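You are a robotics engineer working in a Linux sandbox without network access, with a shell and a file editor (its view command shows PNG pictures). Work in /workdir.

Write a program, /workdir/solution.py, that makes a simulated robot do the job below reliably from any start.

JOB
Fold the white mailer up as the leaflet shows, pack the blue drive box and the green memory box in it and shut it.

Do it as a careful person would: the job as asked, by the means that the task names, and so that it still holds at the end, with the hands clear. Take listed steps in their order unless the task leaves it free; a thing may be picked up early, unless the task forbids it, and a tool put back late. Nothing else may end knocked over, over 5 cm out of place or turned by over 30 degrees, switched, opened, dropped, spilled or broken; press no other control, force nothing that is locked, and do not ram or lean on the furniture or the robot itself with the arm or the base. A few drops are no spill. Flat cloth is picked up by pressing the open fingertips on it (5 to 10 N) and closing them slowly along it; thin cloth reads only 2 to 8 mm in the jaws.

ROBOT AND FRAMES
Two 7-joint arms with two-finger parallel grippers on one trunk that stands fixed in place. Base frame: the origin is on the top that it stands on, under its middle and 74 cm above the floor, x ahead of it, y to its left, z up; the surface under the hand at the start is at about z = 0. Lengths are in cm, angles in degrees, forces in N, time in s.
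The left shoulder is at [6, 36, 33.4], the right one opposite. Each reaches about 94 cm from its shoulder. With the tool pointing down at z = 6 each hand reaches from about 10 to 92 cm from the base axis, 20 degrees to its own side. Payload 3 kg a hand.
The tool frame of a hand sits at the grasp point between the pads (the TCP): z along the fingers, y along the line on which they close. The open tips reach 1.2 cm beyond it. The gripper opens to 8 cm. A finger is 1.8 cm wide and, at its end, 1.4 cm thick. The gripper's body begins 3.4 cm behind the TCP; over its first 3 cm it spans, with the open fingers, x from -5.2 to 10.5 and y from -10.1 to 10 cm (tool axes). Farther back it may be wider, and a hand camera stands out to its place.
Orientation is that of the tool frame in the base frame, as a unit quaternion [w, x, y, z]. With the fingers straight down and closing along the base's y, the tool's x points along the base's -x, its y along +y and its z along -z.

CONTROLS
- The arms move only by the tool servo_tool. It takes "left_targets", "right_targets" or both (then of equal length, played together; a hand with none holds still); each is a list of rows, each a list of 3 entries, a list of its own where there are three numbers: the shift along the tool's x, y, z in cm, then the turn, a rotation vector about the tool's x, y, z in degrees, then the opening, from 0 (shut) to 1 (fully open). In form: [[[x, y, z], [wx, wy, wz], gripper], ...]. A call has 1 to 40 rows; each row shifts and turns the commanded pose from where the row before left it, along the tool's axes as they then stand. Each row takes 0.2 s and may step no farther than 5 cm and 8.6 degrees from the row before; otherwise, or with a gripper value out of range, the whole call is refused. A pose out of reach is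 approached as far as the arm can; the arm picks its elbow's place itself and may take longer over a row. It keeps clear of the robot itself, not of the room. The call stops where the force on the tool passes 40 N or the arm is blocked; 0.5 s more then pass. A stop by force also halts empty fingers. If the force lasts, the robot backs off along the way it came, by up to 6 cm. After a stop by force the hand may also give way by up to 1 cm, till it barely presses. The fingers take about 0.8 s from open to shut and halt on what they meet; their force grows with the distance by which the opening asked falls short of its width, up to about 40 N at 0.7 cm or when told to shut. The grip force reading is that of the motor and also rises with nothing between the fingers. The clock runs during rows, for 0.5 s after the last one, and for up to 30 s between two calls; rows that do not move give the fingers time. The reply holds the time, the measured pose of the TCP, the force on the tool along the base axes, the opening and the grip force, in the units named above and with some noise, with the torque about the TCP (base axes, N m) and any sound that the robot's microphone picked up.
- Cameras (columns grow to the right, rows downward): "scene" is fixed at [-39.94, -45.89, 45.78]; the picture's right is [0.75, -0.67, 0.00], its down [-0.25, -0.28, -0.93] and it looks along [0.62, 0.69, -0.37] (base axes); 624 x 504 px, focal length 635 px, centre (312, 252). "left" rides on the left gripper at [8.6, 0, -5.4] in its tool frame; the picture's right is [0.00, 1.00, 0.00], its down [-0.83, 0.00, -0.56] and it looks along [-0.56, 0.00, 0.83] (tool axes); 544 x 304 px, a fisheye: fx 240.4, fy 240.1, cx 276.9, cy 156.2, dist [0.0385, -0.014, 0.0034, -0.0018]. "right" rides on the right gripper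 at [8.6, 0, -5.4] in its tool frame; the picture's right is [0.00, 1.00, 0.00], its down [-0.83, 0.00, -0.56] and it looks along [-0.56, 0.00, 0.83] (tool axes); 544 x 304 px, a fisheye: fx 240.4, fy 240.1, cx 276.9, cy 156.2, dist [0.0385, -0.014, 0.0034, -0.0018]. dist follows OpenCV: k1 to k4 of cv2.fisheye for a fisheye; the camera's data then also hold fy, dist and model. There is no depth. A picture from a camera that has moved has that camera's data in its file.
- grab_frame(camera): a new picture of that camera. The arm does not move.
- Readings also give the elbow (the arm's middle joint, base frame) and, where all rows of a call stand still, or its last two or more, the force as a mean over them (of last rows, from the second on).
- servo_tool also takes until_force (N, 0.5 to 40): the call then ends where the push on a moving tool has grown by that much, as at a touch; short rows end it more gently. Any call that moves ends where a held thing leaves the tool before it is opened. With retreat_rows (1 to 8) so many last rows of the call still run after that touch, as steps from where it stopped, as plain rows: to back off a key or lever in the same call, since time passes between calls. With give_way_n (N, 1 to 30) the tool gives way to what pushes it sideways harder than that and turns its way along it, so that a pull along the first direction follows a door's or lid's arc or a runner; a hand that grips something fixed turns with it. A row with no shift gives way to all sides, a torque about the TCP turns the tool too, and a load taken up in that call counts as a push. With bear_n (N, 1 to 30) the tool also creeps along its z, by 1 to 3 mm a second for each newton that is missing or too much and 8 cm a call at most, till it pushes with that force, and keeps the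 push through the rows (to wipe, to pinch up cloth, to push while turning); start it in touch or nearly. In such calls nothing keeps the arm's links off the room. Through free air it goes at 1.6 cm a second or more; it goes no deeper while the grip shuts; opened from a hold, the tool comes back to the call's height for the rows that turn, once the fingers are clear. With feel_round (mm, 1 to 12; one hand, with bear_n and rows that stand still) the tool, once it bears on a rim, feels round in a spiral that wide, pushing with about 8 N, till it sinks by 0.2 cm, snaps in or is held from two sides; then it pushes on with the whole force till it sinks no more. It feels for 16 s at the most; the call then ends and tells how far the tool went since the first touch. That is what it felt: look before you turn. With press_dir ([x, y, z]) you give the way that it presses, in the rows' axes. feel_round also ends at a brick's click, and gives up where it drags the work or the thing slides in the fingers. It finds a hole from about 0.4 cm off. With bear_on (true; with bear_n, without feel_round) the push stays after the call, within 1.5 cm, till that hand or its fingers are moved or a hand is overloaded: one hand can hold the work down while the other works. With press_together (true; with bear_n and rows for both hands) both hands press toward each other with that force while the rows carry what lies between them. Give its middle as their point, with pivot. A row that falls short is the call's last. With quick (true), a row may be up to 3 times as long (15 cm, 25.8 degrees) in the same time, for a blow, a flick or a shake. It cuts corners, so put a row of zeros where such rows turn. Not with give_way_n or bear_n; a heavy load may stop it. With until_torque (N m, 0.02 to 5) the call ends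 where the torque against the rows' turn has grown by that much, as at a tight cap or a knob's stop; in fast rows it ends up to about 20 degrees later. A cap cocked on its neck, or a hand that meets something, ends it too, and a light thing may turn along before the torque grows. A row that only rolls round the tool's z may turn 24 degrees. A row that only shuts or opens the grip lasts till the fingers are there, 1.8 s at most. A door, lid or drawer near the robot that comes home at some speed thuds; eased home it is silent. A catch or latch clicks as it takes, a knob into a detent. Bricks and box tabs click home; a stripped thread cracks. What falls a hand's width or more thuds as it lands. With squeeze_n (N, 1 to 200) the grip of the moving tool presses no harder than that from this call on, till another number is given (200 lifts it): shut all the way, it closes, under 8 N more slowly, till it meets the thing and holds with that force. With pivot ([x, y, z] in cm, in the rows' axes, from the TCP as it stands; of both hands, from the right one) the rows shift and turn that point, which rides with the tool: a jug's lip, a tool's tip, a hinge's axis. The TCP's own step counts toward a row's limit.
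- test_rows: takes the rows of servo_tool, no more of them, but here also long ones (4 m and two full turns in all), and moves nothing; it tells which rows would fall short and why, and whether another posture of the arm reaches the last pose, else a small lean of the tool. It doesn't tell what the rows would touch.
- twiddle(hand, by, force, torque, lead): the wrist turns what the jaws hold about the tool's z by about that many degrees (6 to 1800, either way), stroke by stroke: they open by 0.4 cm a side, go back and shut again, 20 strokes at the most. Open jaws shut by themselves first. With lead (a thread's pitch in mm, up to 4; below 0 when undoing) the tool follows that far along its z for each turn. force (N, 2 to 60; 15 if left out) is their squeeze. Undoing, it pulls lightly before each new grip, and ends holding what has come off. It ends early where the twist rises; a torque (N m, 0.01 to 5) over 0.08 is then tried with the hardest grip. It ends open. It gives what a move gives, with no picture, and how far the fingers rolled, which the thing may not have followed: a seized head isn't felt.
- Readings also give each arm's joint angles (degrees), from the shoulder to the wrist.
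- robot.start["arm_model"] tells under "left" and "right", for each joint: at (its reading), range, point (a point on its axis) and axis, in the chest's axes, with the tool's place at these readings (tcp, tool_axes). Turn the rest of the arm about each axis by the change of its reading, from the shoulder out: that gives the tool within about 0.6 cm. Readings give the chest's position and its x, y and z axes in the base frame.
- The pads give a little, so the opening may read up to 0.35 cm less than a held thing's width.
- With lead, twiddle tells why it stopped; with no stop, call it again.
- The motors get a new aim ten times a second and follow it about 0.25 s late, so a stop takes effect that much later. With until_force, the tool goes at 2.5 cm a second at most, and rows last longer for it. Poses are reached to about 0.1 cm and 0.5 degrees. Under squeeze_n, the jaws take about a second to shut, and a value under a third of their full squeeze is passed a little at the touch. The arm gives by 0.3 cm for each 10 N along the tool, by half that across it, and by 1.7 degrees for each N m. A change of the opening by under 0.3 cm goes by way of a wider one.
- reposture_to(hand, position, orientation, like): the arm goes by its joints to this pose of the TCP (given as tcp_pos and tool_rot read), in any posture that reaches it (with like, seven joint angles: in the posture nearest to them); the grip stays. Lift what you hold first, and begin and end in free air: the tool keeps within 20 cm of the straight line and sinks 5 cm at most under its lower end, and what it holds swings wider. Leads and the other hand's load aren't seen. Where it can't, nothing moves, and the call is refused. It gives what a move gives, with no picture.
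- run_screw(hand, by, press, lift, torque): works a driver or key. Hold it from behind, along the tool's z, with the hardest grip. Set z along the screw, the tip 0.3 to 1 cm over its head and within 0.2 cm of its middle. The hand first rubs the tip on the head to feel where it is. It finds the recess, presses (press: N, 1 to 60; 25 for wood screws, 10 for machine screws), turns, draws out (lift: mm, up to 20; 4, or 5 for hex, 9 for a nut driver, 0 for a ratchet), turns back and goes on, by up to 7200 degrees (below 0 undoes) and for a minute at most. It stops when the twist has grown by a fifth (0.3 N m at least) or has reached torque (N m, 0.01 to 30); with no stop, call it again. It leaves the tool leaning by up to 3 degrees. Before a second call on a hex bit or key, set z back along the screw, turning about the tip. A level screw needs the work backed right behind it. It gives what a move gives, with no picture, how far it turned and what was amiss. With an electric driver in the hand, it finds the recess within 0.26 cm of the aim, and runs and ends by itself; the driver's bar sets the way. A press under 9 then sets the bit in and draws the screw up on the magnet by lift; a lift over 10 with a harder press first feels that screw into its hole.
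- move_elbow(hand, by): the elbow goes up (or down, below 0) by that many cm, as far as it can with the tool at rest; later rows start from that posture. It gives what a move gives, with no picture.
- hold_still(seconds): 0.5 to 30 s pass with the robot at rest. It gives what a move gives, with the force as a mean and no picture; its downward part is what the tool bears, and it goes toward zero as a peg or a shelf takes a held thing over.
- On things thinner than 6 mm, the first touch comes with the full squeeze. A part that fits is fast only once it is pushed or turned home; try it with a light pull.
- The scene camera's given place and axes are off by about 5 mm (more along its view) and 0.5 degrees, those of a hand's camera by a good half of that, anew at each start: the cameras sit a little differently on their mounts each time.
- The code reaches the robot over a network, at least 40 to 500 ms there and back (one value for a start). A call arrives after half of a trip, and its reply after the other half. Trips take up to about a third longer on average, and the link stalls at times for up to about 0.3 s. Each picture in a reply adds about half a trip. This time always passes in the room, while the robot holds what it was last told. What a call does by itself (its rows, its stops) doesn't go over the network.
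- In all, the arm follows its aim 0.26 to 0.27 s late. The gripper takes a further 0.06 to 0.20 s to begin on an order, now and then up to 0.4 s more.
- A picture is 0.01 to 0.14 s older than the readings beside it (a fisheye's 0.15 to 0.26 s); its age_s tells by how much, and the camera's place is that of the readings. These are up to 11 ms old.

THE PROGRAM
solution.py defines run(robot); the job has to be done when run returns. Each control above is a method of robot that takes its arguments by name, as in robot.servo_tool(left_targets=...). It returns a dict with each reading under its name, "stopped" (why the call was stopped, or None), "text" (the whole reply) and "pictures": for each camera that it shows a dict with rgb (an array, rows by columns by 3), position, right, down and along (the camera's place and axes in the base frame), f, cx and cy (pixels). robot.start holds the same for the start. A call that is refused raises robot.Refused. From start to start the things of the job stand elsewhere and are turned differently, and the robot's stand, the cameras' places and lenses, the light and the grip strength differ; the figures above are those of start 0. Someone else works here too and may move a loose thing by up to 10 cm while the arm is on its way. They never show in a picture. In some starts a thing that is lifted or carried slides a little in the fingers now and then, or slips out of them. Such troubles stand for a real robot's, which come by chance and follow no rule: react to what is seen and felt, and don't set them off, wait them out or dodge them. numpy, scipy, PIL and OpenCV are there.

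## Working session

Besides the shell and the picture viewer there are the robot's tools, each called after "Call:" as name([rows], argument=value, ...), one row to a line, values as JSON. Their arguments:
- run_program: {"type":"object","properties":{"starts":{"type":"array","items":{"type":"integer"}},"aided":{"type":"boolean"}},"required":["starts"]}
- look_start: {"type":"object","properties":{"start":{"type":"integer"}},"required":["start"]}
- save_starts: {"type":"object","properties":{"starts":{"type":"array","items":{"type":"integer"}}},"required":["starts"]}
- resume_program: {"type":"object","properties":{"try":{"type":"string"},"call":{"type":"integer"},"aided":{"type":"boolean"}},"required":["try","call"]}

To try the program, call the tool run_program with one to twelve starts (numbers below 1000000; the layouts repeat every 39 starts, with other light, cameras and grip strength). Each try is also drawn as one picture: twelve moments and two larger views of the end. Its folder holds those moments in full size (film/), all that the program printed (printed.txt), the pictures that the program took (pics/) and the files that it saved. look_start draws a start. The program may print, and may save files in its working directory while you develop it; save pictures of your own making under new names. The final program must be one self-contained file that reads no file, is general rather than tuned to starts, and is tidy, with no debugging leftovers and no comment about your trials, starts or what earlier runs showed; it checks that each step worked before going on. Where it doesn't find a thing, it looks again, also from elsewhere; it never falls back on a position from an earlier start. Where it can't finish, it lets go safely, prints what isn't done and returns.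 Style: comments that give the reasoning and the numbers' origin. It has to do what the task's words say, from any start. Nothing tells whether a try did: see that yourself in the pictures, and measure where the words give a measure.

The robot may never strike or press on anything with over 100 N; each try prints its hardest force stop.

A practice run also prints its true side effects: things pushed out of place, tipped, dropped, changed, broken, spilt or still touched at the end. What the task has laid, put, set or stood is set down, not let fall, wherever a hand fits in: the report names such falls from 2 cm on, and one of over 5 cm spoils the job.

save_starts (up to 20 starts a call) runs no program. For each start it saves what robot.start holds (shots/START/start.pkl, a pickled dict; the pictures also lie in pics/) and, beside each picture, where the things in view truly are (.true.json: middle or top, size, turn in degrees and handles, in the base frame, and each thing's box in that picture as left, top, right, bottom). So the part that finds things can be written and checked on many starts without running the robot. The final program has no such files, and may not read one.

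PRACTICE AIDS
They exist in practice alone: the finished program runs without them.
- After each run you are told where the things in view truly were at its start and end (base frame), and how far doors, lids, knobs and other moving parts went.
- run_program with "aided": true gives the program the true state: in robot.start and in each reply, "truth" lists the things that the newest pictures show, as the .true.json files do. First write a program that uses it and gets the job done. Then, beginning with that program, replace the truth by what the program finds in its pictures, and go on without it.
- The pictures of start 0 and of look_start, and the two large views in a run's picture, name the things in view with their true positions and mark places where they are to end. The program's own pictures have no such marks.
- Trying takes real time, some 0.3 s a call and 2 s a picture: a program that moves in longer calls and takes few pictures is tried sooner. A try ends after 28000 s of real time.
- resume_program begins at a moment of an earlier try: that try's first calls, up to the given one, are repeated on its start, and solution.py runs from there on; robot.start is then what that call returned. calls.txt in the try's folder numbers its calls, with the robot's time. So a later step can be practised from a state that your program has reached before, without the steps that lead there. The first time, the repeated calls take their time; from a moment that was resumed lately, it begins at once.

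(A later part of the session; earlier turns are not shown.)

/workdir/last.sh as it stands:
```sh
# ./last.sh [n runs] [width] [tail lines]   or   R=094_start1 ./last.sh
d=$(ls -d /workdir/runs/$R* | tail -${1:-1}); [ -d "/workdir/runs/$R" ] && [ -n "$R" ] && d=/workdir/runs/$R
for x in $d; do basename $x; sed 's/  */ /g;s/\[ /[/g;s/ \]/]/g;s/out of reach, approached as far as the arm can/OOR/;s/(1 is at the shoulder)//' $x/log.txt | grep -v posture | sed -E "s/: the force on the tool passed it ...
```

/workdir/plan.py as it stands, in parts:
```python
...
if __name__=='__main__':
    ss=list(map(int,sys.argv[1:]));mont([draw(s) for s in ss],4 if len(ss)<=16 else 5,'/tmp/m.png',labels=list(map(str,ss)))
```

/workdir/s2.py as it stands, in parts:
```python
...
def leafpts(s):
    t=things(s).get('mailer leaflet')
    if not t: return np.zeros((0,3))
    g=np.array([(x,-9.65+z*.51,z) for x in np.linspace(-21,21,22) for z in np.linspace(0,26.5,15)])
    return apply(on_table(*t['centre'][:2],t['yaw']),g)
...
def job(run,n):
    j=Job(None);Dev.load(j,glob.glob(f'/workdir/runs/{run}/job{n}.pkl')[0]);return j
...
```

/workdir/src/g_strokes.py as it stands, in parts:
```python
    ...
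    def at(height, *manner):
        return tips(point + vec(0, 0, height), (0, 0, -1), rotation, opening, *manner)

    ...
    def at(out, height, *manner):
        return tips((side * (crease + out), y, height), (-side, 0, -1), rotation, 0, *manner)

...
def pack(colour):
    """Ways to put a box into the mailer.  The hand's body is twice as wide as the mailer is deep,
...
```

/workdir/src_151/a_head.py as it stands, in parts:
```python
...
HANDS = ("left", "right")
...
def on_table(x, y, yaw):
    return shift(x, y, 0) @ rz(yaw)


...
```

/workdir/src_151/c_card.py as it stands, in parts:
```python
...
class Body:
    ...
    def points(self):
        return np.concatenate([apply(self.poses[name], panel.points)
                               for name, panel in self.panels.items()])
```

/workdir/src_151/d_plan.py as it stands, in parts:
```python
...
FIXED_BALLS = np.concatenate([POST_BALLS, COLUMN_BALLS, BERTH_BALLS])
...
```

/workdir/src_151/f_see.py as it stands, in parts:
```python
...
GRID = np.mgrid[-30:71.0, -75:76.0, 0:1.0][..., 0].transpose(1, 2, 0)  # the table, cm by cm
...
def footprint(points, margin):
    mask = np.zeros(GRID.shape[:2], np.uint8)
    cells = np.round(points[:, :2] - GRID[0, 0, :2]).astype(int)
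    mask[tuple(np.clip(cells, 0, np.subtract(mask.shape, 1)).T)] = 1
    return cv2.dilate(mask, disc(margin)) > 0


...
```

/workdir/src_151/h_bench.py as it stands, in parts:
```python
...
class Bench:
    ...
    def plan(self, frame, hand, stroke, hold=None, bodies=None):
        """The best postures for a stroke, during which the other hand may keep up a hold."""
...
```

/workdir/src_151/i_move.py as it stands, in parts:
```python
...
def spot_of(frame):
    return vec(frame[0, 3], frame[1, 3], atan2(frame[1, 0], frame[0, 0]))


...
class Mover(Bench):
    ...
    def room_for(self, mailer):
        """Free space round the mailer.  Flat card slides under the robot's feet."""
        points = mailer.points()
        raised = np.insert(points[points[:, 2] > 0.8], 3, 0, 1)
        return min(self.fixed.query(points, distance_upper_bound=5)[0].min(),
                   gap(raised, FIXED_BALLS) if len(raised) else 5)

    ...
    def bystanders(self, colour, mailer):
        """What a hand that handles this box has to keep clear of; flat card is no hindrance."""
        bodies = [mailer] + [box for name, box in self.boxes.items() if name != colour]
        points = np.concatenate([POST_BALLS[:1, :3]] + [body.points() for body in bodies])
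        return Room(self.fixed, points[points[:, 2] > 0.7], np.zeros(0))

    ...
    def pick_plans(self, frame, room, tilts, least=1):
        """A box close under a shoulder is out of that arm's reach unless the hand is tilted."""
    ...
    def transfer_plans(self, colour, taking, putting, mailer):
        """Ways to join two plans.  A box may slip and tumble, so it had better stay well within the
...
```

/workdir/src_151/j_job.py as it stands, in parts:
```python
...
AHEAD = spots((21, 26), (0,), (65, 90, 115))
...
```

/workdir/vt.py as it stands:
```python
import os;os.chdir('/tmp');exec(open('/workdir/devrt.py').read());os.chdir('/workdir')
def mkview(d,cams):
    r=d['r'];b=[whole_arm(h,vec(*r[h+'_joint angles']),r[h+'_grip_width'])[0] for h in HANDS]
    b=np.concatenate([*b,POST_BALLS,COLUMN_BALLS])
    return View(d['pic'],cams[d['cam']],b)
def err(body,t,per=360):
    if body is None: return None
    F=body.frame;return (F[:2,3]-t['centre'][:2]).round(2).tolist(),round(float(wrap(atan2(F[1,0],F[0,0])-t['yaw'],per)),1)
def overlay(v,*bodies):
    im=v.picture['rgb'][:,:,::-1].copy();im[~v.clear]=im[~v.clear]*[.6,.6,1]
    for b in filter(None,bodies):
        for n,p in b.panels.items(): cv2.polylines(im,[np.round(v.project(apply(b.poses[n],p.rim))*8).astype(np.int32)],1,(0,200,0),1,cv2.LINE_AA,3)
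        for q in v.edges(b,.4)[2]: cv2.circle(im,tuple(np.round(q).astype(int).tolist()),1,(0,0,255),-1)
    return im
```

```bash
cd /workdir && cat devrt.py; cat t.py; sed -n 1,80p ksim.py; cat src/d_plan.py
```

```text
"""development runtime: loads src/*.py into one namespace and adds logging"""
import glob,time,pickle,os
for _f in sorted(glob.glob(os.environ.get('SRC','/workdir/src')+'/*.py')): exec(compile(open(_f).read(),_f,'exec'))
np.set_printoptions(precision=1,suppress=True,linewidth=200)
LOG=open('log.txt','w');ST=open('states.pkl','wb')
def log(*a): print(*a,file=LOG,flush=True)
SH={'back wall':'back','front wall':'front','lid':'lid','tuck flap':'tuck'}
for _s,_n in((1,'right'),(-1,'left')):
    for _a,_b in(('back ear',)*2,('front ear',)*2,('inner wall','inner'),('outer wall','outer'),('wall top','top'),('lid wing','wing')): SH[f'{_n} {_a}']=(_b,_s)
def short(k): return k[:1].upper() if isinstance(k,str) else 'lr'[k[1]>0]+''.join(w[0] for w in k[0].split())
class Spy:
    N=0
    def __init__(s,robot,n=0):
        s.r=robot;s.start=robot.start;s.Refused=robot.Refused;s.n=n;s.T={};s.ang={};s.last=s.start
        if 'left_tcp_pos' not in s.start: s.start=s.hold_still(seconds=.5)
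        s.note(s.start)
    def note(s,r):
        for t in r.get('truth',[]):
            s.T[t['name']]=t
            if 'now' in t: s.ang[SH[t['name'][13:]]]=t['now']
    def M(s): t=s.T['white mailer'];return on_table(*t['centre'][:2],t['yaw'])
    def __getattr__(s,name):
        def f(**kw):
            try: r=getattr(s.r,name)(**kw)
            except s.Refused as e: log('  REFUSED',str(e)[:60],*([kw['hand'],s.last[kw['hand']+'_joint angles'],np.round(kw['like']).tolist(),s.last[OTHER[kw['hand']]+'_joint angles']] if 'like' in kw else []));raise
            s.n+=1;Spy.N=s.n;s.note(r)
            if name=='grab_frame':
                pickle.dump(dict(pic=r['pictures'][kw['camera']],cam=kw['camera'],r={k:v for k,v in s.last.items() if k!='pictures'},T=dict(s.T),ang=dict(s.ang)),open(f'pic{s.n:03d}.pkl','wb'))
            elif 'left_tcp_pos' in r:
                s.last=r;pickle.dump({'n':s.n,**{k:v for k,v in r.items() if k!='pictures'}},ST);ST.flush()
                if name=='reposture_to' and np.abs(vec(*kw['like'])-r[kw['hand']+'_joint angles']).max()>8: log('  posture',vec(*kw['like']),r[kw['hand']+'_joint angles'])
                for l in r['text'].split('\n'):
                    if not l.startswith(('time','left_','right_','chest','left joints allow','right joints allow','stops so far','hardest press')): log(f'  {s.n}>>',l[:130])
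            return r
        return f
def A(d): return ' '.join(f'{short(k)}{v:.0f}' for k,v in d.items() if abs(v)>2.5)
class Dev(Job):
    def __init__(s,robot,n=0):
        s.spy=Spy(robot,n);Job.__init__(s,Rig(s.spy));s.verbose=False
        rig=s.rig;feel=rig.feel
        def f(h,d,F):
            o=feel(h,d,F);s.felt.append(f'{h[0]}{F:.0f}:{o@d:.2f}');return o
        rig.feel=f;s.felt=[]
    def show(s,tag='',hs=HANDS):
        M=s.mailer.frame;I=inverse(M);r=s.rig;t=s.spy.T.get('white mailer')
        log(s.spy.n,tag,*[f'{h[0]}:{(I@r.pose(h)@shift(0,0,TIP))[:3,3]} F{(r.force(h)@M[:3,:3]).round()} w{r.width(h):.1f}' for h in hs if r.pose(h)[2,3]<26],*([spot_of(I@s.spy.M()) if norm(spot_of(I@s.spy.M())/(1,1,4))>.4 else '',f"tilt{t['tilt']}" if t['tilt'] else '',s.delta()] if t else []))
    def once(s): s.attempt=lambda w,step,done,look,tries=1: Job.attempt(s,w,step,done,look,tries)
    def delta(s):
        o=vars(s).setdefault('shown',dict(s.mailer.angles));d={k:v for k,v in s.spy.ang.items() if abs(v-o[k])>2.5};o.update(d);return ' '.join(f'{short(k)}{v:.0f}' for k,v in d.items())
    def look(s,*a,**k):
        try: o=Job.look(s,*a,**k)
        finally:
            m=s.mailer;t=s.spy.T.get('white mailer')
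            log(s.spy.n,f't{s.rig.reading["time"]:.0f}',*s.felt,'see',spot_of(m.frame),A({k:v for k,v in m.angles.items() if abs(v-getattr(s,'old',{}).get(k,0))>2}),*(['| true',spot_of(inverse(m.frame)@s.spy.M()),' '.join(f'{short(k)}{v:.0f}' for k,v in s.spy.ang.items() if abs(v-m.angles[k])>3.5)] if t else []));s.felt=[];s.old=m.angles
        s.save();return o
    def save(s): pickle.dump(dict(cams={h:vars(c) for h,c in s.cameras.items()},m=(s.mailer.frame,s.mailer.angles),boxes={c:b.frame for c,b in s.boxes.items()},fs=s.rig.full_squeeze,rest={k:v for k,v in vars(s).items() if k in('table','free','fixed','packed','zone')}),open(f'job{s.spy.n}.pkl','wb'))
    def load(s,f):
        d=pickle.load(open(f,'rb'));vars(s).update(d['rest']);s.mailer=Body(BLANK,*d['m']);s.boxes={c:Body(BOXES[c],F) for c,F in d['boxes'].items()};s.old=s.mailer.angles
        if s.rig: s.rig.full_squeeze=d.get("fs",42)
        for h in HANDS: vars(s.cameras[h]).update(d['cams'][h])
    def find_things(s): Job.find_things(s);s.save();log(s.spy.n,'found',*[spot_of(b.frame).round() for b in(s.mailer,*s.boxes.values())])
    def take_places(s,p): s.felt.append(f'{p.hand} {p.rating:.1f}');Job.take_places(s,p)
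    def transfer(s,c,p):
        log(s.spy.n,'<transfer',c,p.taking.hand,f'{p.rating:.1f} tilt{acos(-p.taking.stroke[0].pose[2,2]):.0f}',spot_of(p.taking.frame).round(),spot_of(p.putting.frame).round());Job.transfer(s,c,p)
    def draw_out(s,c): log(s.spy.n,'<drag',c,spot_of(s.boxes[c].frame).round());Job.draw_out(s,c)
    def attempt(s,what,step,*a,**k):
        n=[0]
        def st():
            n[0]+=1
            if n[0]>1 and what[:4] not in('movi','pack','sett'): log('! again',s.spy.n,what)
            step()
        Job.attempt(s,what,st,*a,**k)
    def trace(s,every=3):
        "log after every few waypoints"
        rig=s.rig;play=Rig.play.__get__(rig)
        def f(h,ways):
            if len(ways)==1: return play(h,ways)
            cut=[k for k in range(1,len(ways)) if ways[k].opening!=ways[k-1].opening or not np.allclose(ways[k].pose,ways[k-1].pose)][every-1::every]
            for a,b in zip([0]+cut,cut+[len(ways)]):
                play(h,ways[a:b])
                if ways: s.show(f'w{b-1} o{rig.force(OTHER[h])[2]:.0f}',[h])
        rig.play=f if every else play
def resume(robot,run,n):
    j=Dev(robot,n);j.load(glob.glob(f'/workdir/runs/{run}/job{n}.pkl')[0]);return j
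def guard(f):
    def run(robot):
        global print
        import traceback,builtins
        print=lambda *a,**k: builtins.print(*a,**k) if k else log('!',Spy.N,*[str(x)[:110] for x in a])
        try: f(robot)
        except Exception as e: log('CRASH',repr(e),[(x.name,x.lineno) for x in traceback.extract_tb(e.__traceback__)[-5:]])
    return run
def roll_test(j,side,dx=0,dy=0,every=0):
    a=j.mailer.angles;F=j.mailer.frame
    hold=hold_walls(-1,a['back'],a['front']) if side==1 else hold_front(1,a['front'])
    st=[w._replace(pose=shift(dx*side,dy,0)@w.pose) for w in roll_side(side,a['outer',side],a['top',side])]
    p=j.plan_fold(F,[Task(side,st,hold)],[{'back':84,'front':84}])
    feel=j.rig.feel
    def f(h,d,N):
        o=feel(h,d,N);j.show(f'feel{N} c{j.rig.clicks}',[h]);return o
    j.rig.feel=f
    if every: j.trace(every)
    j.carry_out(p);j.show('end')
def spoil_roll():
    "the first roll is made without its lock"
    real=roll_side;n=[0]
    def f(side,o,t):
        s=real(side,o,t)
        if t<35:
            k=next(i for i,w in enumerate(s) if w.squeeze==200);s=s[:k+3]+s[k+2:k+3]*100+s[-4:]
        return s
    globals()['roll_side']=f
def cut_once(name,k):
    "the first stroke of this kind is broken off after k waypoints"
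    real=globals()[name];perf=Rig.perform;st=[1]
    def f(*a):
        s=real(*a);s[k]=s[k]._replace(stride=s[k].stride+1e-4);return s
    def p(rig,h,F,s,e=None):
        i=[i for i,w in enumerate(s) if abs(w.stride*100%1-.01)<1e-3]
        if i and st: st.pop();perf(rig,h,F,s[:i[0]+1]);raise Mishap('forced')
        perf(rig,h,F,s,e)
    globals()[name]=f;Rig.perform=p
from s2 import *
import sys
class J(Job):
    def transfer(s,c,p):
        ta,pu=p.taking,p.putting;T=np.array([w.pose[:3,3] for w in p.flight]);off=sum(not s.is_on_table(np.eye(4),[t]) for t in T)
        s.o.append(f'<{c[0]}{ta.hand[0]}{acos(-ta.stroke[0].pose[2,2]):.0f}'+(f'z{T[:,2].max():.0f}' if T[:,2].max()>14 else '')+'!'*off+('>' if pu.frame is s.mailer.frame else ' %.0f,%.0f>'%tuple(pu.frame[:2,3])));s.boxes[c]=s.boxes[c].at(pu.frame)
    def search_box(s,c): s.o[-1]='<drag%s %s>'%(s.o[-1],spot_of(s.boxes[c].frame).round()[:2])
    def snap(s,h): pass
    def spot_box(s,*a): return True
    def back_off(s): pass
    def look(s,m=None,unsure=None):
        s.rig.clicks+=2
        if m: s.mailer=m
        if m and not unsure: s.o[-1]=('(%.0f,%.0f,%.0f)'%tuple(spot_of(m.frame)) if len(sys.argv)>2 else 'm')+(s.o[-1] if float(s.o[-1])<1 else '')
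        elif m and float(s.o[-1])>1.4: s.o[-1]='.'
        return [0]
    def carry_out(s,p):
        if p.rating<-.5: raise Mishap('no room')
        s.o.append(f'{p.rating:.1f}')
import vt;vt.lies_inside=lambda *a:True
def mk(s,cls=J):
    T=things(s);j=cls(type("R",(),{"clicks":0}));j.o=[];fr=lambda t:on_table(*t['centre'][:2],t['yaw'])
    j.mailer=Body(BLANK,fr(T['white mailer']));j.boxes={c:Body(BOXES[c],fr(T[n]) if n in T else on_table(30,60,0)) for c,n in(('blue','blue drive box'),('green','green memory box'))}
    if s==32: j.boxes['green']=j.boxes['green'].at(on_table(0,22,133))
    x,y=GRID[...,0],GRID[...,1];j.table=(abs(y-j.mailer.frame[1,3])<58)&((x>-7) if s in FA else (x<max(38,j.mailer.frame[0,3]+14)))
    L=leafpts(s) if s in FA else BACK;j.free=j.table&~footprint(L,2);j.fixed=cKDTree(L);return j
if __name__=='__main__':
  for s in eval(sys.argv[1]):
    j=mk(s);t=time.time();E=''
    try: j.fold_up();j.pack_both();j.close_up()
    except (Mishap,Unfinished) as e: E=e
    print(s,''.join(j.o),E,'%.0fs'%(time.time()-t),flush=True)
"kinematic test of the box logistics: python3 ksim.py first last  (seeds)"
from s2 import *
import sys,vt
G=Job.pack.__globals__
RUNS=[d[5:] for d in sorted(glob.glob('runs/1[123][0-9]_start1???')) if d[5:8] in('114','121','123','124','131','134','136') and any(os.path.exists(f'{d}/job{n}.pkl') for n in range(14,24))]
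def tent(s):
    t=things(s).get('mailer leaflet')
    if not t or s not in FA: return cKDTree([(0,0,-99)])
    g=np.array([(x,k*(-9.65+z*.51) if k>0 else 9.65-z*.22,z) for k in(1,-1) for x in np.linspace(-21,21,61) for z in np.linspace(0,26.5,40)])
    return cKDTree(apply(on_table(*t['centre'][:2],t['yaw']),g))
class NoRig:
    clicks=0
    def set_jaws(s,*a): pass
class Sim(Job):
    def note(s,*a): s.out.append(' '.join(map(str,a)))
    def snap(s,h): return None
    def back_off(s): pass
    def spot_box(s,*a,**k): return True
    def search_box(s,c): pass
    def look(s,*a,**k): return [s]
    def check(s,poses,w,load=()):
        P=[poses[0]]
        for p in poses[1:]: P+=line(P[-1],p,1,5)
        B=hand_balls(np.array(P),w,load).reshape(-1,4);g=(s.T.query(B[:,:3],distance_upper_bound=9)[0]-B[:,3]).min()
        if g<.8: s.note('GAP%.1f'%g)
    def drop(s,c,near,r0,r1,turn_):
        for _ in range(200):
            a=s.rng.uniform(0,360);r=s.rng.uniform(r0,r1)
            b=s.boxes[c].at(on_table(near[0]+r*cos(a),near[1]+r*sin(a),spot_of(s.boxes[c].frame)[2]+s.rng.uniform(-turn_,turn_)))
            bad=~s.free|footprint(POST_BALLS[:1],5)|footprint(COLUMN_BALLS,9)|footprint(s.mailer.points(),0)
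            for n,o in s.boxes.items(): bad|=footprint(o.points(),0)&(n!=c)
            if not (bad&footprint(b.points(),0)).any(): s.boxes[c]=b;s.note('->',spot_of(b.frame).round().astype(int));return
    def carry_out(s,p):
        if p.rating<-.5: raise NoRoom("no room")
        s.note('stroke%.1f'%p.rating);s.check(poses_of(p.frame,p.stroke),p.stroke[0].opening)
    def draw_out(s,c): s.note('drag',c[0]);Job.draw_out(s,c);s.note(spot_of(s.boxes[c].frame).round().astype(int))
    def transfer(s,c,p):
        s.k+=1
        if s.k==s.when:
            if s.kind=='move': s.note('MOVED',c[0]);s.drop(c,p.taking.frame[:2,3],4,10,15)
            else: s.note('SLIP',c[0]);s.drop(c,p.flight[s.rng.integers(0,9)].pose[:2,3],0,7,180)
            raise Mishap('')
        packed=norm((p.putting.frame-s.mailer.frame)[:3,3])<.01
        s.note(c[0]+'%.1f'%p.rating,'IN' if packed else spot_of(p.putting.frame).round().astype(int),*['HIGH']*int(max(w.pose[2,3] for w in p.flight)>24))
        s.check(poses_of(p.taking.frame,p.taking.stroke),8)
        s.check([w.pose for w in p.flight],BOX_SIZE[c][1],np.insert(apply(inverse(p.taking.stroke[3].pose),BOXES[c]['box'].rim),3,0,1))
        s.boxes[c]=s.boxes[c].at(p.putting.frame)
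        if packed: s.inside.add(c)
G['print_inside']=lambda v,m,c:[(0,0,0)]*(c in v.inside)
def case(seed):
    rng=np.random.default_rng(seed);A=[r for r in RUNS if (int(r[-4:])%39 in FA)==(seed%3>0)];run=A[rng.integers(len(A))]
    j=Sim(NoRig());Dev.load(j,next(f for n in range(14,24) if os.path.exists(f:=f'runs/{run}/job{n}.pkl')))
    j.fixed=cKDTree(obstacle_points(j.table&~j.free));j.T=tent(int(run[-4:])%39)
    j.rng=rng;j.out=[];j.k=0;j.inside=set();j.when=rng.integers(1,5);j.kind=rng.choice(['move','slip'])
    G['print']=lambda m:j.note('!'+m.split(': ')[1]) if m.split(': ')[1] else 0
    j.ear=j.wall=j.side=lambda *a:None
    return run,j
def play(j):
    j.fold_up()
    F=on_table(*[(26.5,4.5,108.5),(26.7,5,95),(24,5,108)][j.rng.integers(3)]);m=Body(BLANK,F,BOX)
    j.mailer=m if j.room_for(m)>1 else m.at(on_table(22,5,108))
    j.pack_both()
if __name__=='__main__':
  for seed in range(int(sys.argv[1]),int(sys.argv[2])+1):
    run,j=case(seed);t=time.time();res='ok'
    try: play(j)
    except Exception as e: res='FAIL '+repr(e)[:50]
    print(seed,run[-4:],res,f'{time.time()-t:.0f}s',re.sub(r'\[ ','[',re.sub(' +',' ','; '.join(j.out))),flush=True)
# ---------------------------------------------------------------- keeping clear
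# The robot is modelled by balls (x, y, z, radius).  Sizes come from the stated size of the
# gripper and from pictures of the links.

HAND_BALLS = np.array(
    [(0, y, z, r) for y in np.linspace(-7.8, 7.8, 7) for z, r in ((-5.6, 2.4), (-8.5, 2.9))]
    + [(0, 6.3, -12.5, 2.7), (0, -6.3, -12.5, 2.7), (0, 0, -12.7, 4.5), (0, 0, -16.7, 4.5),
       (0, 0, -20.7, 4.6), (0, 0, -24.3, 4.6), (-3.5, 0, -6, 2.2), (6, 0, -8, 1.2),
       (9.1, 0, -6.4, 2.1)])
POST_BALLS = np.array(
    [(0, 0, 1.5, 5.3), (0, 0, 6, 3.6)] + [(x, 0, 9.5, 2.3) for x in (-8, -4, 0, 2.7, 5.3)]
    + [(-0.18 * (z - 9), 0, z, 2.3) for z in range(12, 80, 4)])
# The low parts of an arm's foot, the column on it, and the berth that the robot gives to both.
FOOT_BALLS, COLUMN_BALLS, BERTH_BALLS = (np.concatenate([balls, balls * vec(1, -1, 1, 1)]) for balls in (
    [(6, -36, 1, 6.9), (1, -36, 3, 6.5)] + list(product((6, 3, 0, -2.5), (-29.2, -42.8), [0], [2.6])),
    [(6, -36, z, 6) for z in (6, 10, 14, 18, 23, 28, 33.4)], [(6, -36, z, 10.3) for z in (2, 7.5, 13)]))
FIXED_BALLS = np.concatenate([POST_BALLS, COLUMN_BALLS, BERTH_BALLS])

RANDOM = np.random.default_rng(0)


def hand_balls(poses, opening=None, load=()):
    """Balls of the hand at poses (n, 4, 4); with an opening, those of the fingers too."""
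    balls = [*HAND_BALLS, *load]
    if opening is not None:
        for s in (1, -1):
            balls += [(0, s * (opening / 2 + 0.67), 0.3, 1), (0, s * (opening / 2 + 1.5), -2, 1.3)]
    balls = np.array(balls)
    centres = balls[:, :3] @ poses[:, :3, :3].transpose(0, 2, 1) + poses[:, None, :3, 3]
    return np.concatenate([centres, 0 * centres[..., :1] + balls[:, 3:]], -1)


def arm_balls(hand, joints):
    """Tool poses, balls from shoulder to elbow, and balls from there to the wrist."""
    poses, points, axes = chain(hand, joints)
    shoulder, elbow, wrist, flange = (points[:, k] for k in (0, 3, 4, 6))
    z2, z3, z4, z5 = (axes[:, k] for k in (1, 2, 3, 4))
    bulge = axes[:, 5]  # either forearm passes its wrist on the inner side
    upper = ([(shoulder + d * z2, 5.6) for d in (-7.5, 7.5)]
             + [(shoulder + d * z3, 5.9) for d in (7, 13, 19, 25)]
             + [(elbow + d * z4, 5.5) for d in (-6, 0, 6)]
             + [(wrist - d * z5, 5.6) for d in (31, 23)])
    lower = [(wrist - d * z5 + b * bulge, r) for d, b, r in (
        (18, 5.2, 4.2), (13.5, 8, 3.2), (9, 8.8, 3.2), (5, 9.5, 3.4), (0, 8.2, 5), (0, 3.5, 5),
        (0, -0.5, 5))] + [((wrist + flange) / 2, 4.7)]
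    return poses, *(np.stack([np.insert(centre, 3, radius, 1) for centre, radius in part], 1)
                    for part in (upper, lower))


def gap(balls, others):
    """Least distance from each set of balls (n, k, 4) to the balls `others` (.., m, 4)."""
    a, b = balls[..., :3], others[..., :3]
    square = dot(a, a)[..., None] + dot(b, b)[..., None, :] - 2 * a @ np.swapaxes(b, -1, -2)
    return (np.sqrt(np.abs(square)) - balls[..., 3:] - others[..., None, :, 3]).min((-1, -2))


def whole_arm(hand, joints, opening=0):
    poses, upper, lower = arm_balls(hand, joints)
    return np.concatenate([upper, lower, hand_balls(poses, opening)], 1)


class Room:
    """What an arm has to keep clear of: fixed things, the work and the other arm."""

    def __init__(self, fixed, work, other_arm):
        self.fixed, self.work, self.other_arm = fixed, cKDTree(work), other_arm.reshape(-1, 4)

    @staticmethod
    def distance(tree, balls):
        near = tree.query(balls[..., :3], distance_upper_bound=13)[0]
        return (np.minimum(near, 13) - balls[..., 3]).min(-1)

    def clearance(self, hand, joints, opening=None):
        """Free space round postures (n, 7).  Without an opening the hand is at work: its
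        distance to the table and the card is then set by the stroke, and not judged here."""
        poses, upper, lower = arm_balls(hand, joints)
        moving = np.concatenate([lower, hand_balls(poses, opening)], 1)
        whole = np.concatenate([upper, moving], 1)
        off_work = whole if opening is not None else np.concatenate([upper, lower], 1)
        # The robot refuses to bring a forearm nearer than 2.5 cm to its shoulder, or an upper arm
        # to the post.  Beyond x = -28 and 64 there may be the wall at which the table stands.
        return np.min([3 * (gap(moving, upper[:, :4]) - 2.7),
                       gap(moving, FIXED_BALLS), gap(upper, POST_BALLS) - 2.5,
                       gap(whole, self.other_arm),
                       self.distance(self.fixed, whole) / (1 if opening is None else 2.5),
                       self.distance(self.work, off_work),
                       (off_work[..., 2] - off_work[..., 3]).min(1),
                       (46 - np.abs(whole[..., 0] - 18) - whole[..., 3]).min(1)], 0)

    def round_hand(self, poses, opening, load=(), berth=0):
        """Free space round a hand that is to touch nothing at these poses, and round its load."""
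        balls = hand_balls(np.array(poses), opening, load)
        over_table = (balls[..., 2] - balls[..., 3])[:, :len(HAND_BALLS)].min(1)
        return np.min([gap(balls, FIXED_BALLS), self.distance(self.fixed, balls) - berth,
                       self.distance(self.work, balls), over_table])


def joint_room(joints):
    """Distance to the joints' ends, weighed like cm of clearance."""
    room = np.minimum(joints - JOINT_LOW, JOINT_HIGH - joints) / vec(8, 5, 8, 2, 8, 4, 6)
    return room.min(-1)


def rated_tracks(hand, room, poses, shunned):
    """Ways for the arm to go along the poses, best first, with their ratings.  Those that begin
    near a shunned posture are marked down."""
    path = [poses[0]]
    for pose in poses[1:]:
        move, rotation = step_between(path[-1], pose)
        if norm(move) > 1 or norm(rotation) > 4:
            path += line(path[-1], pose, 2.5, 10)
    starts = postures(hand, poses[0], 6)
    if len(starts):
        starts = starts[room.clearance(hand, starts) > -1]
    if not len(starts):
        return np.zeros((0, len(path), 7)), np.zeros(0)
    tracks = follow(hand, starts, path)
    # Large joint steps mark a pass close to a singular posture, where the servo may flip.
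    jerk = np.abs(np.diff(tracks, axis=1, prepend=tracks[:, :1])).max((1, 2))
    ease = np.minimum(joint_room(tracks).min(1), (50 - jerk) / 8)
    keep = np.argsort(-ease)[:np.clip(np.sum(ease > 0), 1, 40)]
    tracks, ease = tracks[keep], ease[keep]
    clear = room.clearance(hand, tracks.reshape(-1, 7)).reshape(len(tracks), -1).min(1)
    # Beyond 3 cm more room is worth nothing; then the plainest posture wins.
    oddness = np.abs(tracks[..., [2, 4]]).mean((1, 2)) / 90
    ratings = np.minimum(np.minimum(ease, clear), 3) - 0.5 * oddness
    for posture in shunned:
        ratings -= np.abs(tracks[:, 0] - posture)[:, :6].max(1) < 12
    order = np.argsort(-ratings)
    return tracks[order], ratings[order]


class Route:
    """A way through free air between two postures, made of straight moves of the joints."""

    def __init__(self, hand, room, start, goal, opening):
        self.hand, self.room, self.opening = hand, room, opening
        self.ends = np.array([start, goal])
        self.room_at_ends = room.clearance(hand, self.ends, opening)

    def are_free(self, joints, margin):
        # The ends may lie close to the work, so the margin asked grows with the way from them.
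        way = np.abs(joints[:, None] - self.ends).max(-1)
        needed = np.minimum(margin, (self.room_at_ends - 0.3 + way / 25).min(1))
        return self.room.clearance(self.hand, joints, self.opening) > needed

    def is_passable(self, a, b, margin):
        joints = np.linspace(a, b, int(np.abs(b - a).max() / 3) + 3)
        tcp = chain(self.hand, joints)[0][:, :3, 3]
        # reposture_to allows a detour of 20 cm and a dip of 5 cm.
        detour = norm(tcp - np.linspace(tcp[0], tcp[-1], len(tcp))).max()
        return (detour < 16 and tcp[:, 2].min() > min(tcp[0, 2], tcp[-1, 2]) - 3.5
                and all(self.are_free(part, margin).all() for part in (joints[2::5], joints)))

    def stations(self, count):
        """Postures to pass through: backed off from either end, and scattered between the ends."""
        stations = [self.ends[0] + RANDOM.random((count, 1)) * (self.ends[1] - self.ends[0])
                    + RANDOM.normal(0, np.linspace(5, 45, count)[:, None], (count, 7))]
        for end, pose in zip(self.ends, chain(self.hand, self.ends)[0]):
            for way in (vec(0, 0, 1), -pose[:3, 2], vec(1, 0, 1), vec(0.5, SIDE[self.hand], 0.5)):
                stations.append(follow(self.hand, [end], [shift(*way * d) @ pose for d in (4, 8, 12)])[0])
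        stations = np.concatenate(stations[::-1])
        return stations[joint_room(stations) > 1]

    def search(self, margin, count, roundabout):
        """The shortest way over the stations; a leg is checked only when a way needs it."""
        stations = self.stations(3 * count)
        stations = np.concatenate([self.ends, stations[self.are_free(stations, margin)][:count]])
        tcp = chain(self.hand, stations)[0][:, :3, 3]
        lengths = 20 + norm(stations[:, None] - stations) + 4 * norm(tcp[:, None] - tcp)
        lengths[0, 1] = lengths[1, 0] = 1e5 if roundabout else 1
        passed = set()
        for _ in range(3 * count):
            following = dijkstra(lengths, indices=1, return_predecessors=True)[1]
            legs = [(0, following[0])]
            while legs[-1][1] != 1:
                legs.append((legs[-1][1], following[legs[-1][1]]))
            for a, b in set(legs) - passed:
                if not self.is_passable(stations[a], stations[b], margin):
                    lengths[a, b] = lengths[b, a] = 1e6
                    lengths[[a, b]] += 3  # other legs from there may well be blocked too
                    break
                passed.add((a, b))
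            else:
                return [stations[b] for _, b in legs]
        return None
```

```bash
cd /workdir && grep -n -A28 -E "^def (pick|put|pack)\(" src/g_strokes.py | head -120; grep -n -A22 "^def obstacle_points" src/*.py; cp full_dev.py solution.py
```

```text
269:def pick(along, rotation):
270-    """Take a box across its width; in the box's own frame."""
271-    return [tips((along, 0, z), (0, 0, -1), rotation, opening, stride) for z, opening, stride in (
272-        (8, 8, 2.5), (2.5, 8, 2.5), (0.5, 8, 0.5), (0.5, 0, 1), (0.5, 0, 1), (4, 0, 1))]
273-
274-
275:def put(grip, width, height, away=(0, 0, 1)):
276-    """Set down a box held by this grip, coming from `away`; in the frame where it is to lie."""
277-    def at(distance, opening, stride):
278-        return Way(shift(*vec(*away) * distance) @ grip, opening, stride)
279-
280-    return [at(height, 0, 1), at(1.2, 0, 1), at(0.1, 0, 0.3),
281-            *[at(0.1, width + 0.7, 1)] * 4, at(8, width + 0.7, 1.5)]
282-
283-
284:def pack(colour):
285-    """Ways to put a box into the mailer.  The hand's body is twice as wide as the mailer is deep,
286-    so only the short green box can be laid on the bottom, from front to back.  The blue one
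287-    goes across it, front edge first, for the hand is pitched to pass between lid and front wall."""
288-    if colour == "green":
289-        grips = [tips((0, 0.3, z), (0, 0, 0), attitude(1, -90, 0, pitch), 0)
290-                 for pitch, z in ((8, 1.95), (16, 2.3))]
291-    else:
292-        grips = [tips((0, 0.1, 3.85), (0, 0, 0), attitude(side, swivel, 0, 23), 0)
293-                 for swivel in (-24, 156) for side in (1, -1)]
294-    return [put(grip.pose, BOX_SIZE[colour][1], 8, (0, -0.2, 1)) for grip in grips]
295-
296-
297-def centre_box(colour, x, y):
298-    """Drag a box in the mailer away from the front and side walls, where the lid's flaps go down.
299-    The hand stays 2.4 cm off the middle, so that the low end of its body dips in beside the far side."""
300-    side, off = np.copysign(1, x), np.clip(abs(x) + 1.5, 2.4, 5.2)
301-    top = vec(side * off, np.clip(y, -1.5, 0), 1.9 if colour == "green" else 3.5)
302-    stroke = drag(top, attitude(side, -90, -7, 7), vec(0.85 * side * (2.4 - off), 1.3, 0))
303-    over_rim = shift(0, -1, 4)
304-    return [carried(stroke[0], over_rim), *stroke, carried(stroke[-1], over_rim)]
305-
src/f_see.py:283:def obstacle_points(cells):
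src/f_see.py-284-    """Points that fill other things on these cells.  Their height can't be seen.  Large ones are
src/f_see.py-285-    taken to rise away from the robot as the leaflet on its stand does, small ones to be like a mug."""
src/f_see.py-286-    image = cells.astype(np.float32)
src/f_see.py-287-    depth = sum(sample(image, (GRID - k * unit(GRID) - GRID[0, 0])[..., 1::-1]) for k in range(1, 15))
src/f_see.py-288-    is_small = distance_from(distance_from(~cells) > 7) > 12
src/f_see.py-289-    height = np.maximum(2 * depth, 12 * is_small)
src/f_see.py-290-    return np.concatenate([GRID[cells & (height >= z)] + (0, 0, z) for z in range(0, 29, 2)])
src/f_see.py-291-
src/f_see.py-292-
src/f_see.py-293-def agreement(views, body):
src/f_see.py-294-    """How much better the body explains the pictures than bare table does."""
src/f_see.py-295-    return sum(cv2.sumElems(view.evidence * view.cover(body))[0] for view in views)
src/f_see.py-296-
src/f_see.py-297-
src/f_see.py-298-def fit_mailer(guesses, views, unsure):
src/f_see.py-299-    """Find the mailer near the best of these guesses.  The creases in `unsure` may be at any angle;
src/f_see.py-300-    the others are only let creep a little."""
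src/f_see.py-301-    def score(body):
src/f_see.py-302-        return agreement(views, body)
src/f_see.py-303-
src/f_see.py-304-    mailer = max((climb(score, guess, 4) for guess in guesses), key=score)
src/f_see.py-305-    for name in unsure:
```

Call:
run_program(starts=[1192], aided=true)

```text
start 1192: the program ran to its end; ended at 1182 s after 368 calls; force stops 1, the hardest at 40 N; side effects: none; picture: runs/154_start1192/film.png
truly, at the start (base frame, cm): white mailer middle [13.0, 11.4, 0.2], turned -82.0 degrees; blue drive box middle [25.4, 35.8, 0.8], turned -45.0 degrees; white mailer inside top [13.4, 11.4, 0.3], turned -82.0 degrees; green memory box middle [3.6, -16.1, 0.8], turned 77.0 degrees; mailer leaflet middle [53.2, 15.3, 13.3], turned -72.0 degrees; insulating tape middle [66.0, -21.0, 1.0], turned -90.0 degrees; white mailer tuck flap middle [37.2, 14.6, 0.2], turned to -0.0 degrees (shut 90.0, open 0.0); white mailer right lid wing middle [30.8, 3.8, 0.2], turned to 0.0 degrees (shut 90.0, open 0.0)
truly, at the end (base frame, cm): white mailer middle [26.8, 4.9, 0.2], turned 109.0 degrees; blue drive box middle [37.9, 39.6, 0.8], turned -90.0 degrees; white mailer inside top [26.4, 4.8, 0.3], turned 109.0 degrees; green memory box middle [26.6, 4.9, 1.1], turned 19.0 degrees; white mailer right front ear middle [27.3, 14.0, 3.2], turned to 89.4 degrees (shut 90.0, open 0.0); mailer leaflet middle [53.2, 15.3, 13.3], turned -72.0 degrees; white mailer right wall top middle [24.1, 13.0, 6.1], turned to 88.2 degrees (shut 90.0, open 0.0); white mailer right inner wall middle [24.2, 12.6, 3.2], turned to 91.1 degrees (shut 90.0, open 0.0); white mailer front wall middle [32.2, 6.7, 3.1], turned to 83.6 degrees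 (shut 90.0, open 0.0); white mailer right lid wing middle [17.3, 12.1, 11.3], turned to 0.2 degrees (shut 90.0, open 0.0); white mailer back wall middle [21.4, 3.1, 3.1], turned to 83.6 degrees (shut 90.0, open 0.0); white mailer lid middle [20.5, 2.8, 11.2], turned to -0.4 degrees (shut 90.0, open 0.0); white mailer tuck flap middle [19.6, 2.5, 19.0], turned to -0.0 degrees (shut 90.0, open 0.0); white mailer left wall top middle [29.5, -3.2, 6.1], turned to 86.7 degrees (shut 90.0, open 0.0); white mailer left inner wall middle [29.4, -2.8, 3.2], turned to 92.6 degrees (shut 90.0, open 0.0); white mailer left outer wall middle [29.6, -3.5, 3.1], turned to 89.5 degrees (shut 90.0, open 0.0)
truly, parts that move: white mailer tuck flap turns from 90 (shut) to 0 (open) degrees: -0 at the start, -0 to -0 on the way, -0 at the end; white mailer right lid wing turns from 90 (shut) to 0 (open) degrees: 0 at the start, 0 to 0.3 on the way, 0.2 at the end; white mailer left lid wing turns from 90 (shut) to 0 (open) degrees: 0 at the start, -0.7 to 0.3 on the way, -0.4 at the end; white mailer left back ear turns from 90 (shut) to 0 (open) degrees: 0 at the start, 0 to 142.9 on the way, 89.4 at the end; white mailer left inner wall turns from 90 (shut) to 0 (open) degrees: 0 at the start, 0 to 111.5 on the way, 92.6 at the end; white mailer back wall turns from 90 (shut) to 0 (open) degrees: -0 at the start, -0 to 89.9 on the way, 83.6 at the end; white mailer lid turns from 90 (shut) to 0 (open) degrees: -0 at the start, -1.7 to 0.1 on the way, -0.4 at the end; white mailer left outer wall turns from 90 (shut) to 0 (open) degrees: -0 at the start, -0 to 90 on the way, 89.5 at the end
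```

```bash
cd /workdir && cp good3.py solution.py; ./last.sh 1 170 40; ls runs/154_start1192/job*.pkl | tr '\n' ' '; cat s2.py | head -40
```

```text
154_start1192
18 found [13. 11. -82.] [25. 35. 133.] [4. -16. 76.]
18 <transfer green R1.6 tilt30 [4. -16. 76.] [45. -26. 45.]
28 <drag blue [25. 35. 133.]
31 <transfer blue L2.5 tilt42 [26. 36. 136.] [38. 40. -90.]
58 t141 R1.6 L2.6 R2.1 see [13. 11.4 -82.5] rbe84 | 
65 t163 L2.5 see [8. 0.2 -89.6] | 
80 t210 L1.6 see [7.9 0.3 -89.7] lbe83 | 
86 t228 L2.5 see [12.9 -4.1 -134.3] | 
93 t255 L2.1 see [13.2 -4. -133.4] B43 | 
100 t276 L2.8 see [20.9 -5.5 131.8] | 
114 t323 R2.6 see [20.7 -5.5 132.2] lfe84 | 
122 t344 L2.9 see [22.2 -6. 129.9] | 
139 t394 L2.5 see [22.4 -6.2 130.2] rfe82 | 
148 t426 L2.4 see [22. -6.3 130.] F46 | 
148 <transfer green R2.3 tilt0 [44. -26. -136.] [48. -19. 0.]
168 t481 R2.8 L2.8 see [27. -9.8 109.8] | 
185 t530 L2.3 see [27.1 -9.9 109.9] ro25 | rt5
 195>> stopped in row 7 (right hand) at 40 N
 199>> heard: click, click
209 t596 L2.3 l24:0.62 see [26.5 -9.6 105.4] F84 B84 L5 ro90 rt90 ri90 | lbe79 B87 L-1 lfe80
216 t616 L2.8 see [26.9 4.9 108.1] | lbe79 L-0 lfe80
235 t667 R2.6 see [26.9 4.6 108.8] lo25 | true [0.3 -0.1 -0.8] lt7 lfe81
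 246>> heard: click, click
258 t730 R2.4 r24:0.52 see [26.7 4.8 108.6] lo90 lt90 li90 |
258 <transfer green R1.5 tilt0 [48. -19. 176.] [27. 5. 109.]
270 t767 R3.0 see [26.7 4.8 108.6] |
270 <transfer blue L1.6 tilt0 [38. 40. -91.] [48. 48. -90.]
281 <transfer blue L1.4 tilt0 [48. 48. -90.] [38. 40. 90.]
290 <transfer blue L1.8 tilt0 [38. 40. -90.] [48. 48. -90.]
301 <transfer blue L1.4 tilt0 [48. 48. -90.] [38. 40. 90.]
310 <transfer blue L1.8 tilt0 [38. 40. -90.] [48. 48. -90.]
320 <transfer blue L1.4 tilt0 [48. 48. -90.] [38. 40. 90.]
329 <transfer blue L1.7 tilt0 [38. 40. -90.] [48. 48. -90.]
339 <transfer blue L1.4 tilt0 [48. 48. -91.] [38. 40. 90.]
348 <transfer blue L1.8 tilt0 [38. 40. -90.] [48. 48. -90.]
359 <transfer blue L1.4 tilt0 [48. 48. -90.] [38. 40. 90.]
CRASH Unfinished('packing the blue box') [('run', 5), ('pack_both', 283), ('pack', 240), ('attempt', 72), ('attempt', 52)]
runs/154_start1192/job100.pkl runs/154_start1192/job114.pkl runs/154_start1192/job122.pkl runs/154_start1192/job139.pkl runs/154_start1192/job148.pkl runs/154_start1192/job168.pkl runs/154_start1192/job18.pkl runs/154_start1192/job185.pkl runs/154_start1192/job209.pkl runs/154_start1192/job216.pkl runs/154_start1192/job235.pkl runs/154_start1192/job258.pkl runs/154_start1192/job270.pkl runs/154_start1192/job58.pkl runs/154_start1192/job65.pkl runs/154_start1192/job80.pkl runs/154_start1192/job86.pkl runs/154_start1192/job93.pkl from vt import *
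from plan import things
FA=(0,2,3,4,5,8,18,19,20,22,23,26,27,29,35,38)
def leafpts(s):
    t=things(s).get('mailer leaflet')
    if not t: return np.zeros((0,3))
    g=np.array([(x,-9.65+z*.51,z) for x in np.linspace(-21,21,22) for z in np.linspace(0,26.5,15)])
    return apply(on_table(*t['centre'][:2],t['yaw']),g)
LEAF=np.concatenate([leafpts(s) for s in FA]);BACK=np.array([(-5-z*.51,y,z) for y in range(-38,39,2) for z in range(0,27,2)])
FX=dict(A=cKDTree(LEAF),B=cKDTree(BACK),AB=cKDTree(np.r_[LEAF,BACK]))
b=Bench(None)
def rate(fam,spot,angs,w,stroke,hold=None,full=False):
    b.fixed=FX[fam];S=[Body(BLANK,on_table(*spot),a) for a in angs];b.mailer=S[0]
    pts=np.concatenate([s.points() for s in S]);c=b.fixed.query(pts,distance_upper_bound=5)[0].min();up=pts[pts[:,2]>.6]
    if len(up): c=min(c,gap(np.insert(up,3,0,1),FIXED_BALLS))
    if c<1: return -9
    r=b.plan(S[0].frame,w,stroke,hold,S)[::4]
    return (round(c,1),*r) if full else round(float(max(min(r[0],c+.5),-8)),1)
def search(name,f,*ranges,top=6):
    t=time.time();R=sorted([(f(*p),*p) for p in product(*ranges)],key=lambda r:-r[0]);print(name,f'{time.time()-t:.0f}s',*[str(r).replace(' ','') for r in R[:top]]);return R
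EB={('back ear',1):82,('back ear',-1):82};EF={('front ear',1):82,('front ear',-1):82}
def LK(s): return {('outer',s):90,('top',s):90,('inner',s):90}
BOX={**EB,**EF,**LK(1),**LK(-1),'back':84,'front':84};B45={**EB,'back':45};W45={**B45,**EF,'front':44};W90={**W45,'back':89,'front':89}
def ear(fam,spot,s,end,p,hp,hl,hx,st,hy=7.7):
    w='left' if s*sin(spot[2])>0 else 'right'
    return rate(fam,spot,st,w,fold_ear(s,end,0,p),bear_down(vec(-hx*s,hy*end,.3),attitude(-s,0,hl,hp)))
def wall(fam,spot,w,s,end,p0,p1,st): return rate(fam,spot,[{**st,('back' if end>0 else 'front'):a} for a in(10,45,93)],w,fold_wall(s,end,0,p0,p1))
def parts(h,q,o):
    p,u,l=arm_balls(h,vec(*q));hb=hand_balls(p,8);O=whole_arm(OTHER[h],vec(*o),8)[0];f=lambda a,b:round(float(gap(a,b)[0]),1)
    print(p[0,:3,3],'post u/l/h',f(u,POST_BALLS),f(l,POST_BALLS),f(hb,POST_BALLS),'ped',f(l,FIXED_BALLS[-14:]),f(hb,FIXED_BALLS[-14:]),'self',f(l,u[:,:4]),f(hb,u[:,:4]),'other',f(u,O),f(l,O),f(hb,O),'hand-fore',f(hb[:,:16],l[:,:4]))
def states(run):
    f=open(glob.glob(f'runs/{run}/states.pkl')[0],'rb');o=[]
    try:
        while 1: o.append(pickle.load(f))
    except EOFError: return o
def job(run,n):
    j=Job(None);Dev.load(j,glob.glob(f'/workdir/runs/{run}/job{n}.pkl')[0]);return j
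def why(j,h,q,bodies=None):
    p,u,l=arm_balls(h,q);R=j.room(whole_arm(OTHER[h],j.rest[OTHER[h]],8),bodies);W=np.concatenate([u,l,hand_balls(p)],1);f=lambda a:round(float(np.min(a)),1)
    return dict(joint=f(joint_room(q)),self=f(gap(W[:,11:],u[:,:4])),fix=f(gap(W[:,11:],FIXED_BALLS)),other=f(gap(W,R.other_arm)),leaf=f(R.distance(R.fixed,W)),work=f(R.distance(R.work,W[:,:19])))
```

```bash
cd /workdir && cat > t15.py <<'E'
from s2 import *
j=job('154_start1192',270);c='blue';m=j.mailer
print(spot_of(m.frame),spot_of(j.boxes[c].frame),j.room_for(m))
def rep(F):
    m=j.mailer.at(F)
    print(spot_of(F),'room',round(j.room_for(m),1),[(h,[round(float(j.plan(F,h,s,None,[m]).rating),1) for s in pack(c)]) for h in HANDS])
    for taking in j.pick_plans(j.boxes[c].frame,j.bystanders(c,m),(0,)):
        for s in pack(c):
            p=j.plan(F,taking.hand,s,None,[m])
            if p.rating>1:
                t=time.time();R=[round(float(x.rating),1) for x in j.transfer_plans(c,taking,p,m)]
                print('   ',taking.hand,round(taking.rating,1),round(p.rating,1),R,round(time.time()-t,1))
rep(m.frame)
for s in AHEAD: rep(on_table(*s))
im=np.zeros(GRID.shape[:2]+(3,),np.uint8);im[j.table]=(0,0,200);im[j.free]=(90,90,90);im[footprint(m.points(),0)]=255;im[footprint(j.boxes[c].points(),0)]=(255,100,0);im[footprint(leafpts(1192%39),0)]+=np.uint8((0,120,0));im[footprint(FIXED_BALLS,3)]=(0,255,255)
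cv2.imwrite('/tmp/m.png',cv2.resize(im[::-1,::-1],None,fx=4,fy=4,interpolation=0));print(GRID.shape,GRID[0,0],GRID[-1,-1])
E
python3 t15.py
```

```text
[ 26.7   4.8 108.6] [ 37.9  39.7 -91.1] 13.05443778716738
[ 26.7   4.8 108.6] room 13.1 [('left', [2.8, 2.8, 2.7, 2.8]), ('right', [2.7, 2.9, 2.9, 2.9])]
    left 1.6 2.8 [-23.1, -23.3, -23.2, -23.0, -23.1, -23.0, -23.2] 0.6
    left 1.6 2.8 [-6.8, -8.3, -6.4, -8.1, -8.6, -8.3, -8.2, -8.7] 0.6
    left 1.6 2.7 [] 0.2
    left 1.6 2.8 [] 0.2
    left 1.6 2.8 [] 0.2
    left 1.6 2.8 [] 0.2
    left 1.6 2.7 [-21.6, -21.1, -21.0, -20.9, -21.2, -21.1] 0.5
    left 1.6 2.8 [-6.1, -6.5, -7.4, -8.7, -10.8, -9.0, -7.8, -11.0] 0.5
[21.  0. 65.] room 5.5 [('left', [2.9, 2.7, 2.9, 2.9]), ('right', [2.8, 2.8, 2.8, 2.7])]
    left 1.6 2.9 [-18.9, -18.7, -18.9, -18.8, -18.8, -18.8] 0.6
    left 1.6 2.7 [] 0.2
    left 1.6 2.9 [] 0.2
    left 1.6 2.9 [] 0.2
    left 1.6 2.9 [] 0.2
    left 1.6 2.7 [] 0.2
    left 1.6 2.9 [-17.9, -17.6, -18.1, -18.9, -17.8] 0.5
    left 1.6 2.9 [] 0.2
[21.  0. 90.] room 7.0 [('left', [2.9, 2.8, 2.7, 2.9]), ('right', [2.8, 2.9, 2.9, 2.7])]
    left 1.6 2.9 [-22.2, -22.3, -22.4, -22.1, -22.1, -22.2] 0.5
    left 1.6 2.8 [-7.6, -7.3, -7.2] 0.4
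    left 1.6 2.7 [] 0.2
    left 1.6 2.9 [] 0.2
    left 1.6 2.9 [] 0.2
    left 1.6 2.8 [] 0.2
    left 1.6 2.7 [-20.7, -20.5, -20.6, -21.1, -20.7] 0.4
    left 1.6 2.9 [-5.8, -6.8, -7.6] 0.3
[ 21.   0. 115.] room 5.5 [('left', [2.8, 2.8, 2.7, 2.8]), ('right', [2.7, 2.9, 2.9, 2.9])]
    left 1.6 2.8 [] 0.2
    left 1.6 2.8 [-6.6, -6.6, -5.9, -5.8, -8.8] 0.4
    left 1.6 2.7 [] 0.2
    left 1.6 2.8 [] 0.2
    left 1.6 2.8 [] 0.2
    left 1.6 2.8 [] 0.2
    left 1.6 2.7 [] 0.2
    left 1.6 2.8 [-7.5, -8.1, -7.4, -8.3, -10.7] 0.4
[26.  0. 65.] room 10.0 [('left', [2.9, 2.7, 2.9, 2.9]), ('right', [2.8, 2.8, 2.8, 2.6])]
    left 1.6 2.9 [-18.1, -18.0, -18.2, -18.2, -18.3] 0.5
    left 1.6 2.7 [] 0.2
    left 1.6 2.9 [] 0.2
    left 1.6 2.9 [] 0.2
    left 1.6 2.9 [] 0.2
    left 1.6 2.7 [] 0.2
    left 1.6 2.9 [-17.5, -17.6, -17.8, -18.1, -17.7] 0.4
    left 1.6 2.9 [] 0.2
[26.  0. 90.] room 11.9 [('left', [2.9, 2.8, 2.9, 2.9]), ('right', [2.8, 2.9, 2.9, 2.9])]
    left 1.6 2.9 [-21.5, -21.5, -21.5, -21.6, -21.7] 0.4
    left 1.6 2.8 [-4.3, -6.5, -7.3, -6.2, -10.4] 0.6
    left 1.6 2.9 [] 0.2
    left 1.6 2.9 [] 0.2
    left 1.6 2.9 [] 0.2
    left 1.6 2.8 [] 0.2
    left 1.6 2.9 [-20.4, -20.3, -20.4, -20.8, -20.4] 0.4
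    left 1.6 2.9 [-6.4, -6.8, -8.1, -9.2, -11.0] 0.4
[ 26.   0. 115.] room 10.0 [('left', [2.8, 2.8, 2.6, 2.8]), ('right', [2.7, 2.9, 2.9, 2.9])]
    left 1.6 2.8 [] 0.2
    left 1.6 2.8 [-7.9, -9.4, -8.0, -9.2, -9.0, -9.4, -9.1] 0.5
    left 1.6 2.6 [] 0.2
    left 1.6 2.8 [] 0.2
    left 1.6 2.8 [] 0.2
    left 1.6 2.8 [] 0.2
    left 1.6 2.6 [] 0.2
    left 1.6 2.8 [-7.3, -8.4, -7.9, -9.0, -10.8, -9.4, -11.3] 0.5
(101, 151, 3) [-30. -75.   0.] [70. 75.  0.]
```

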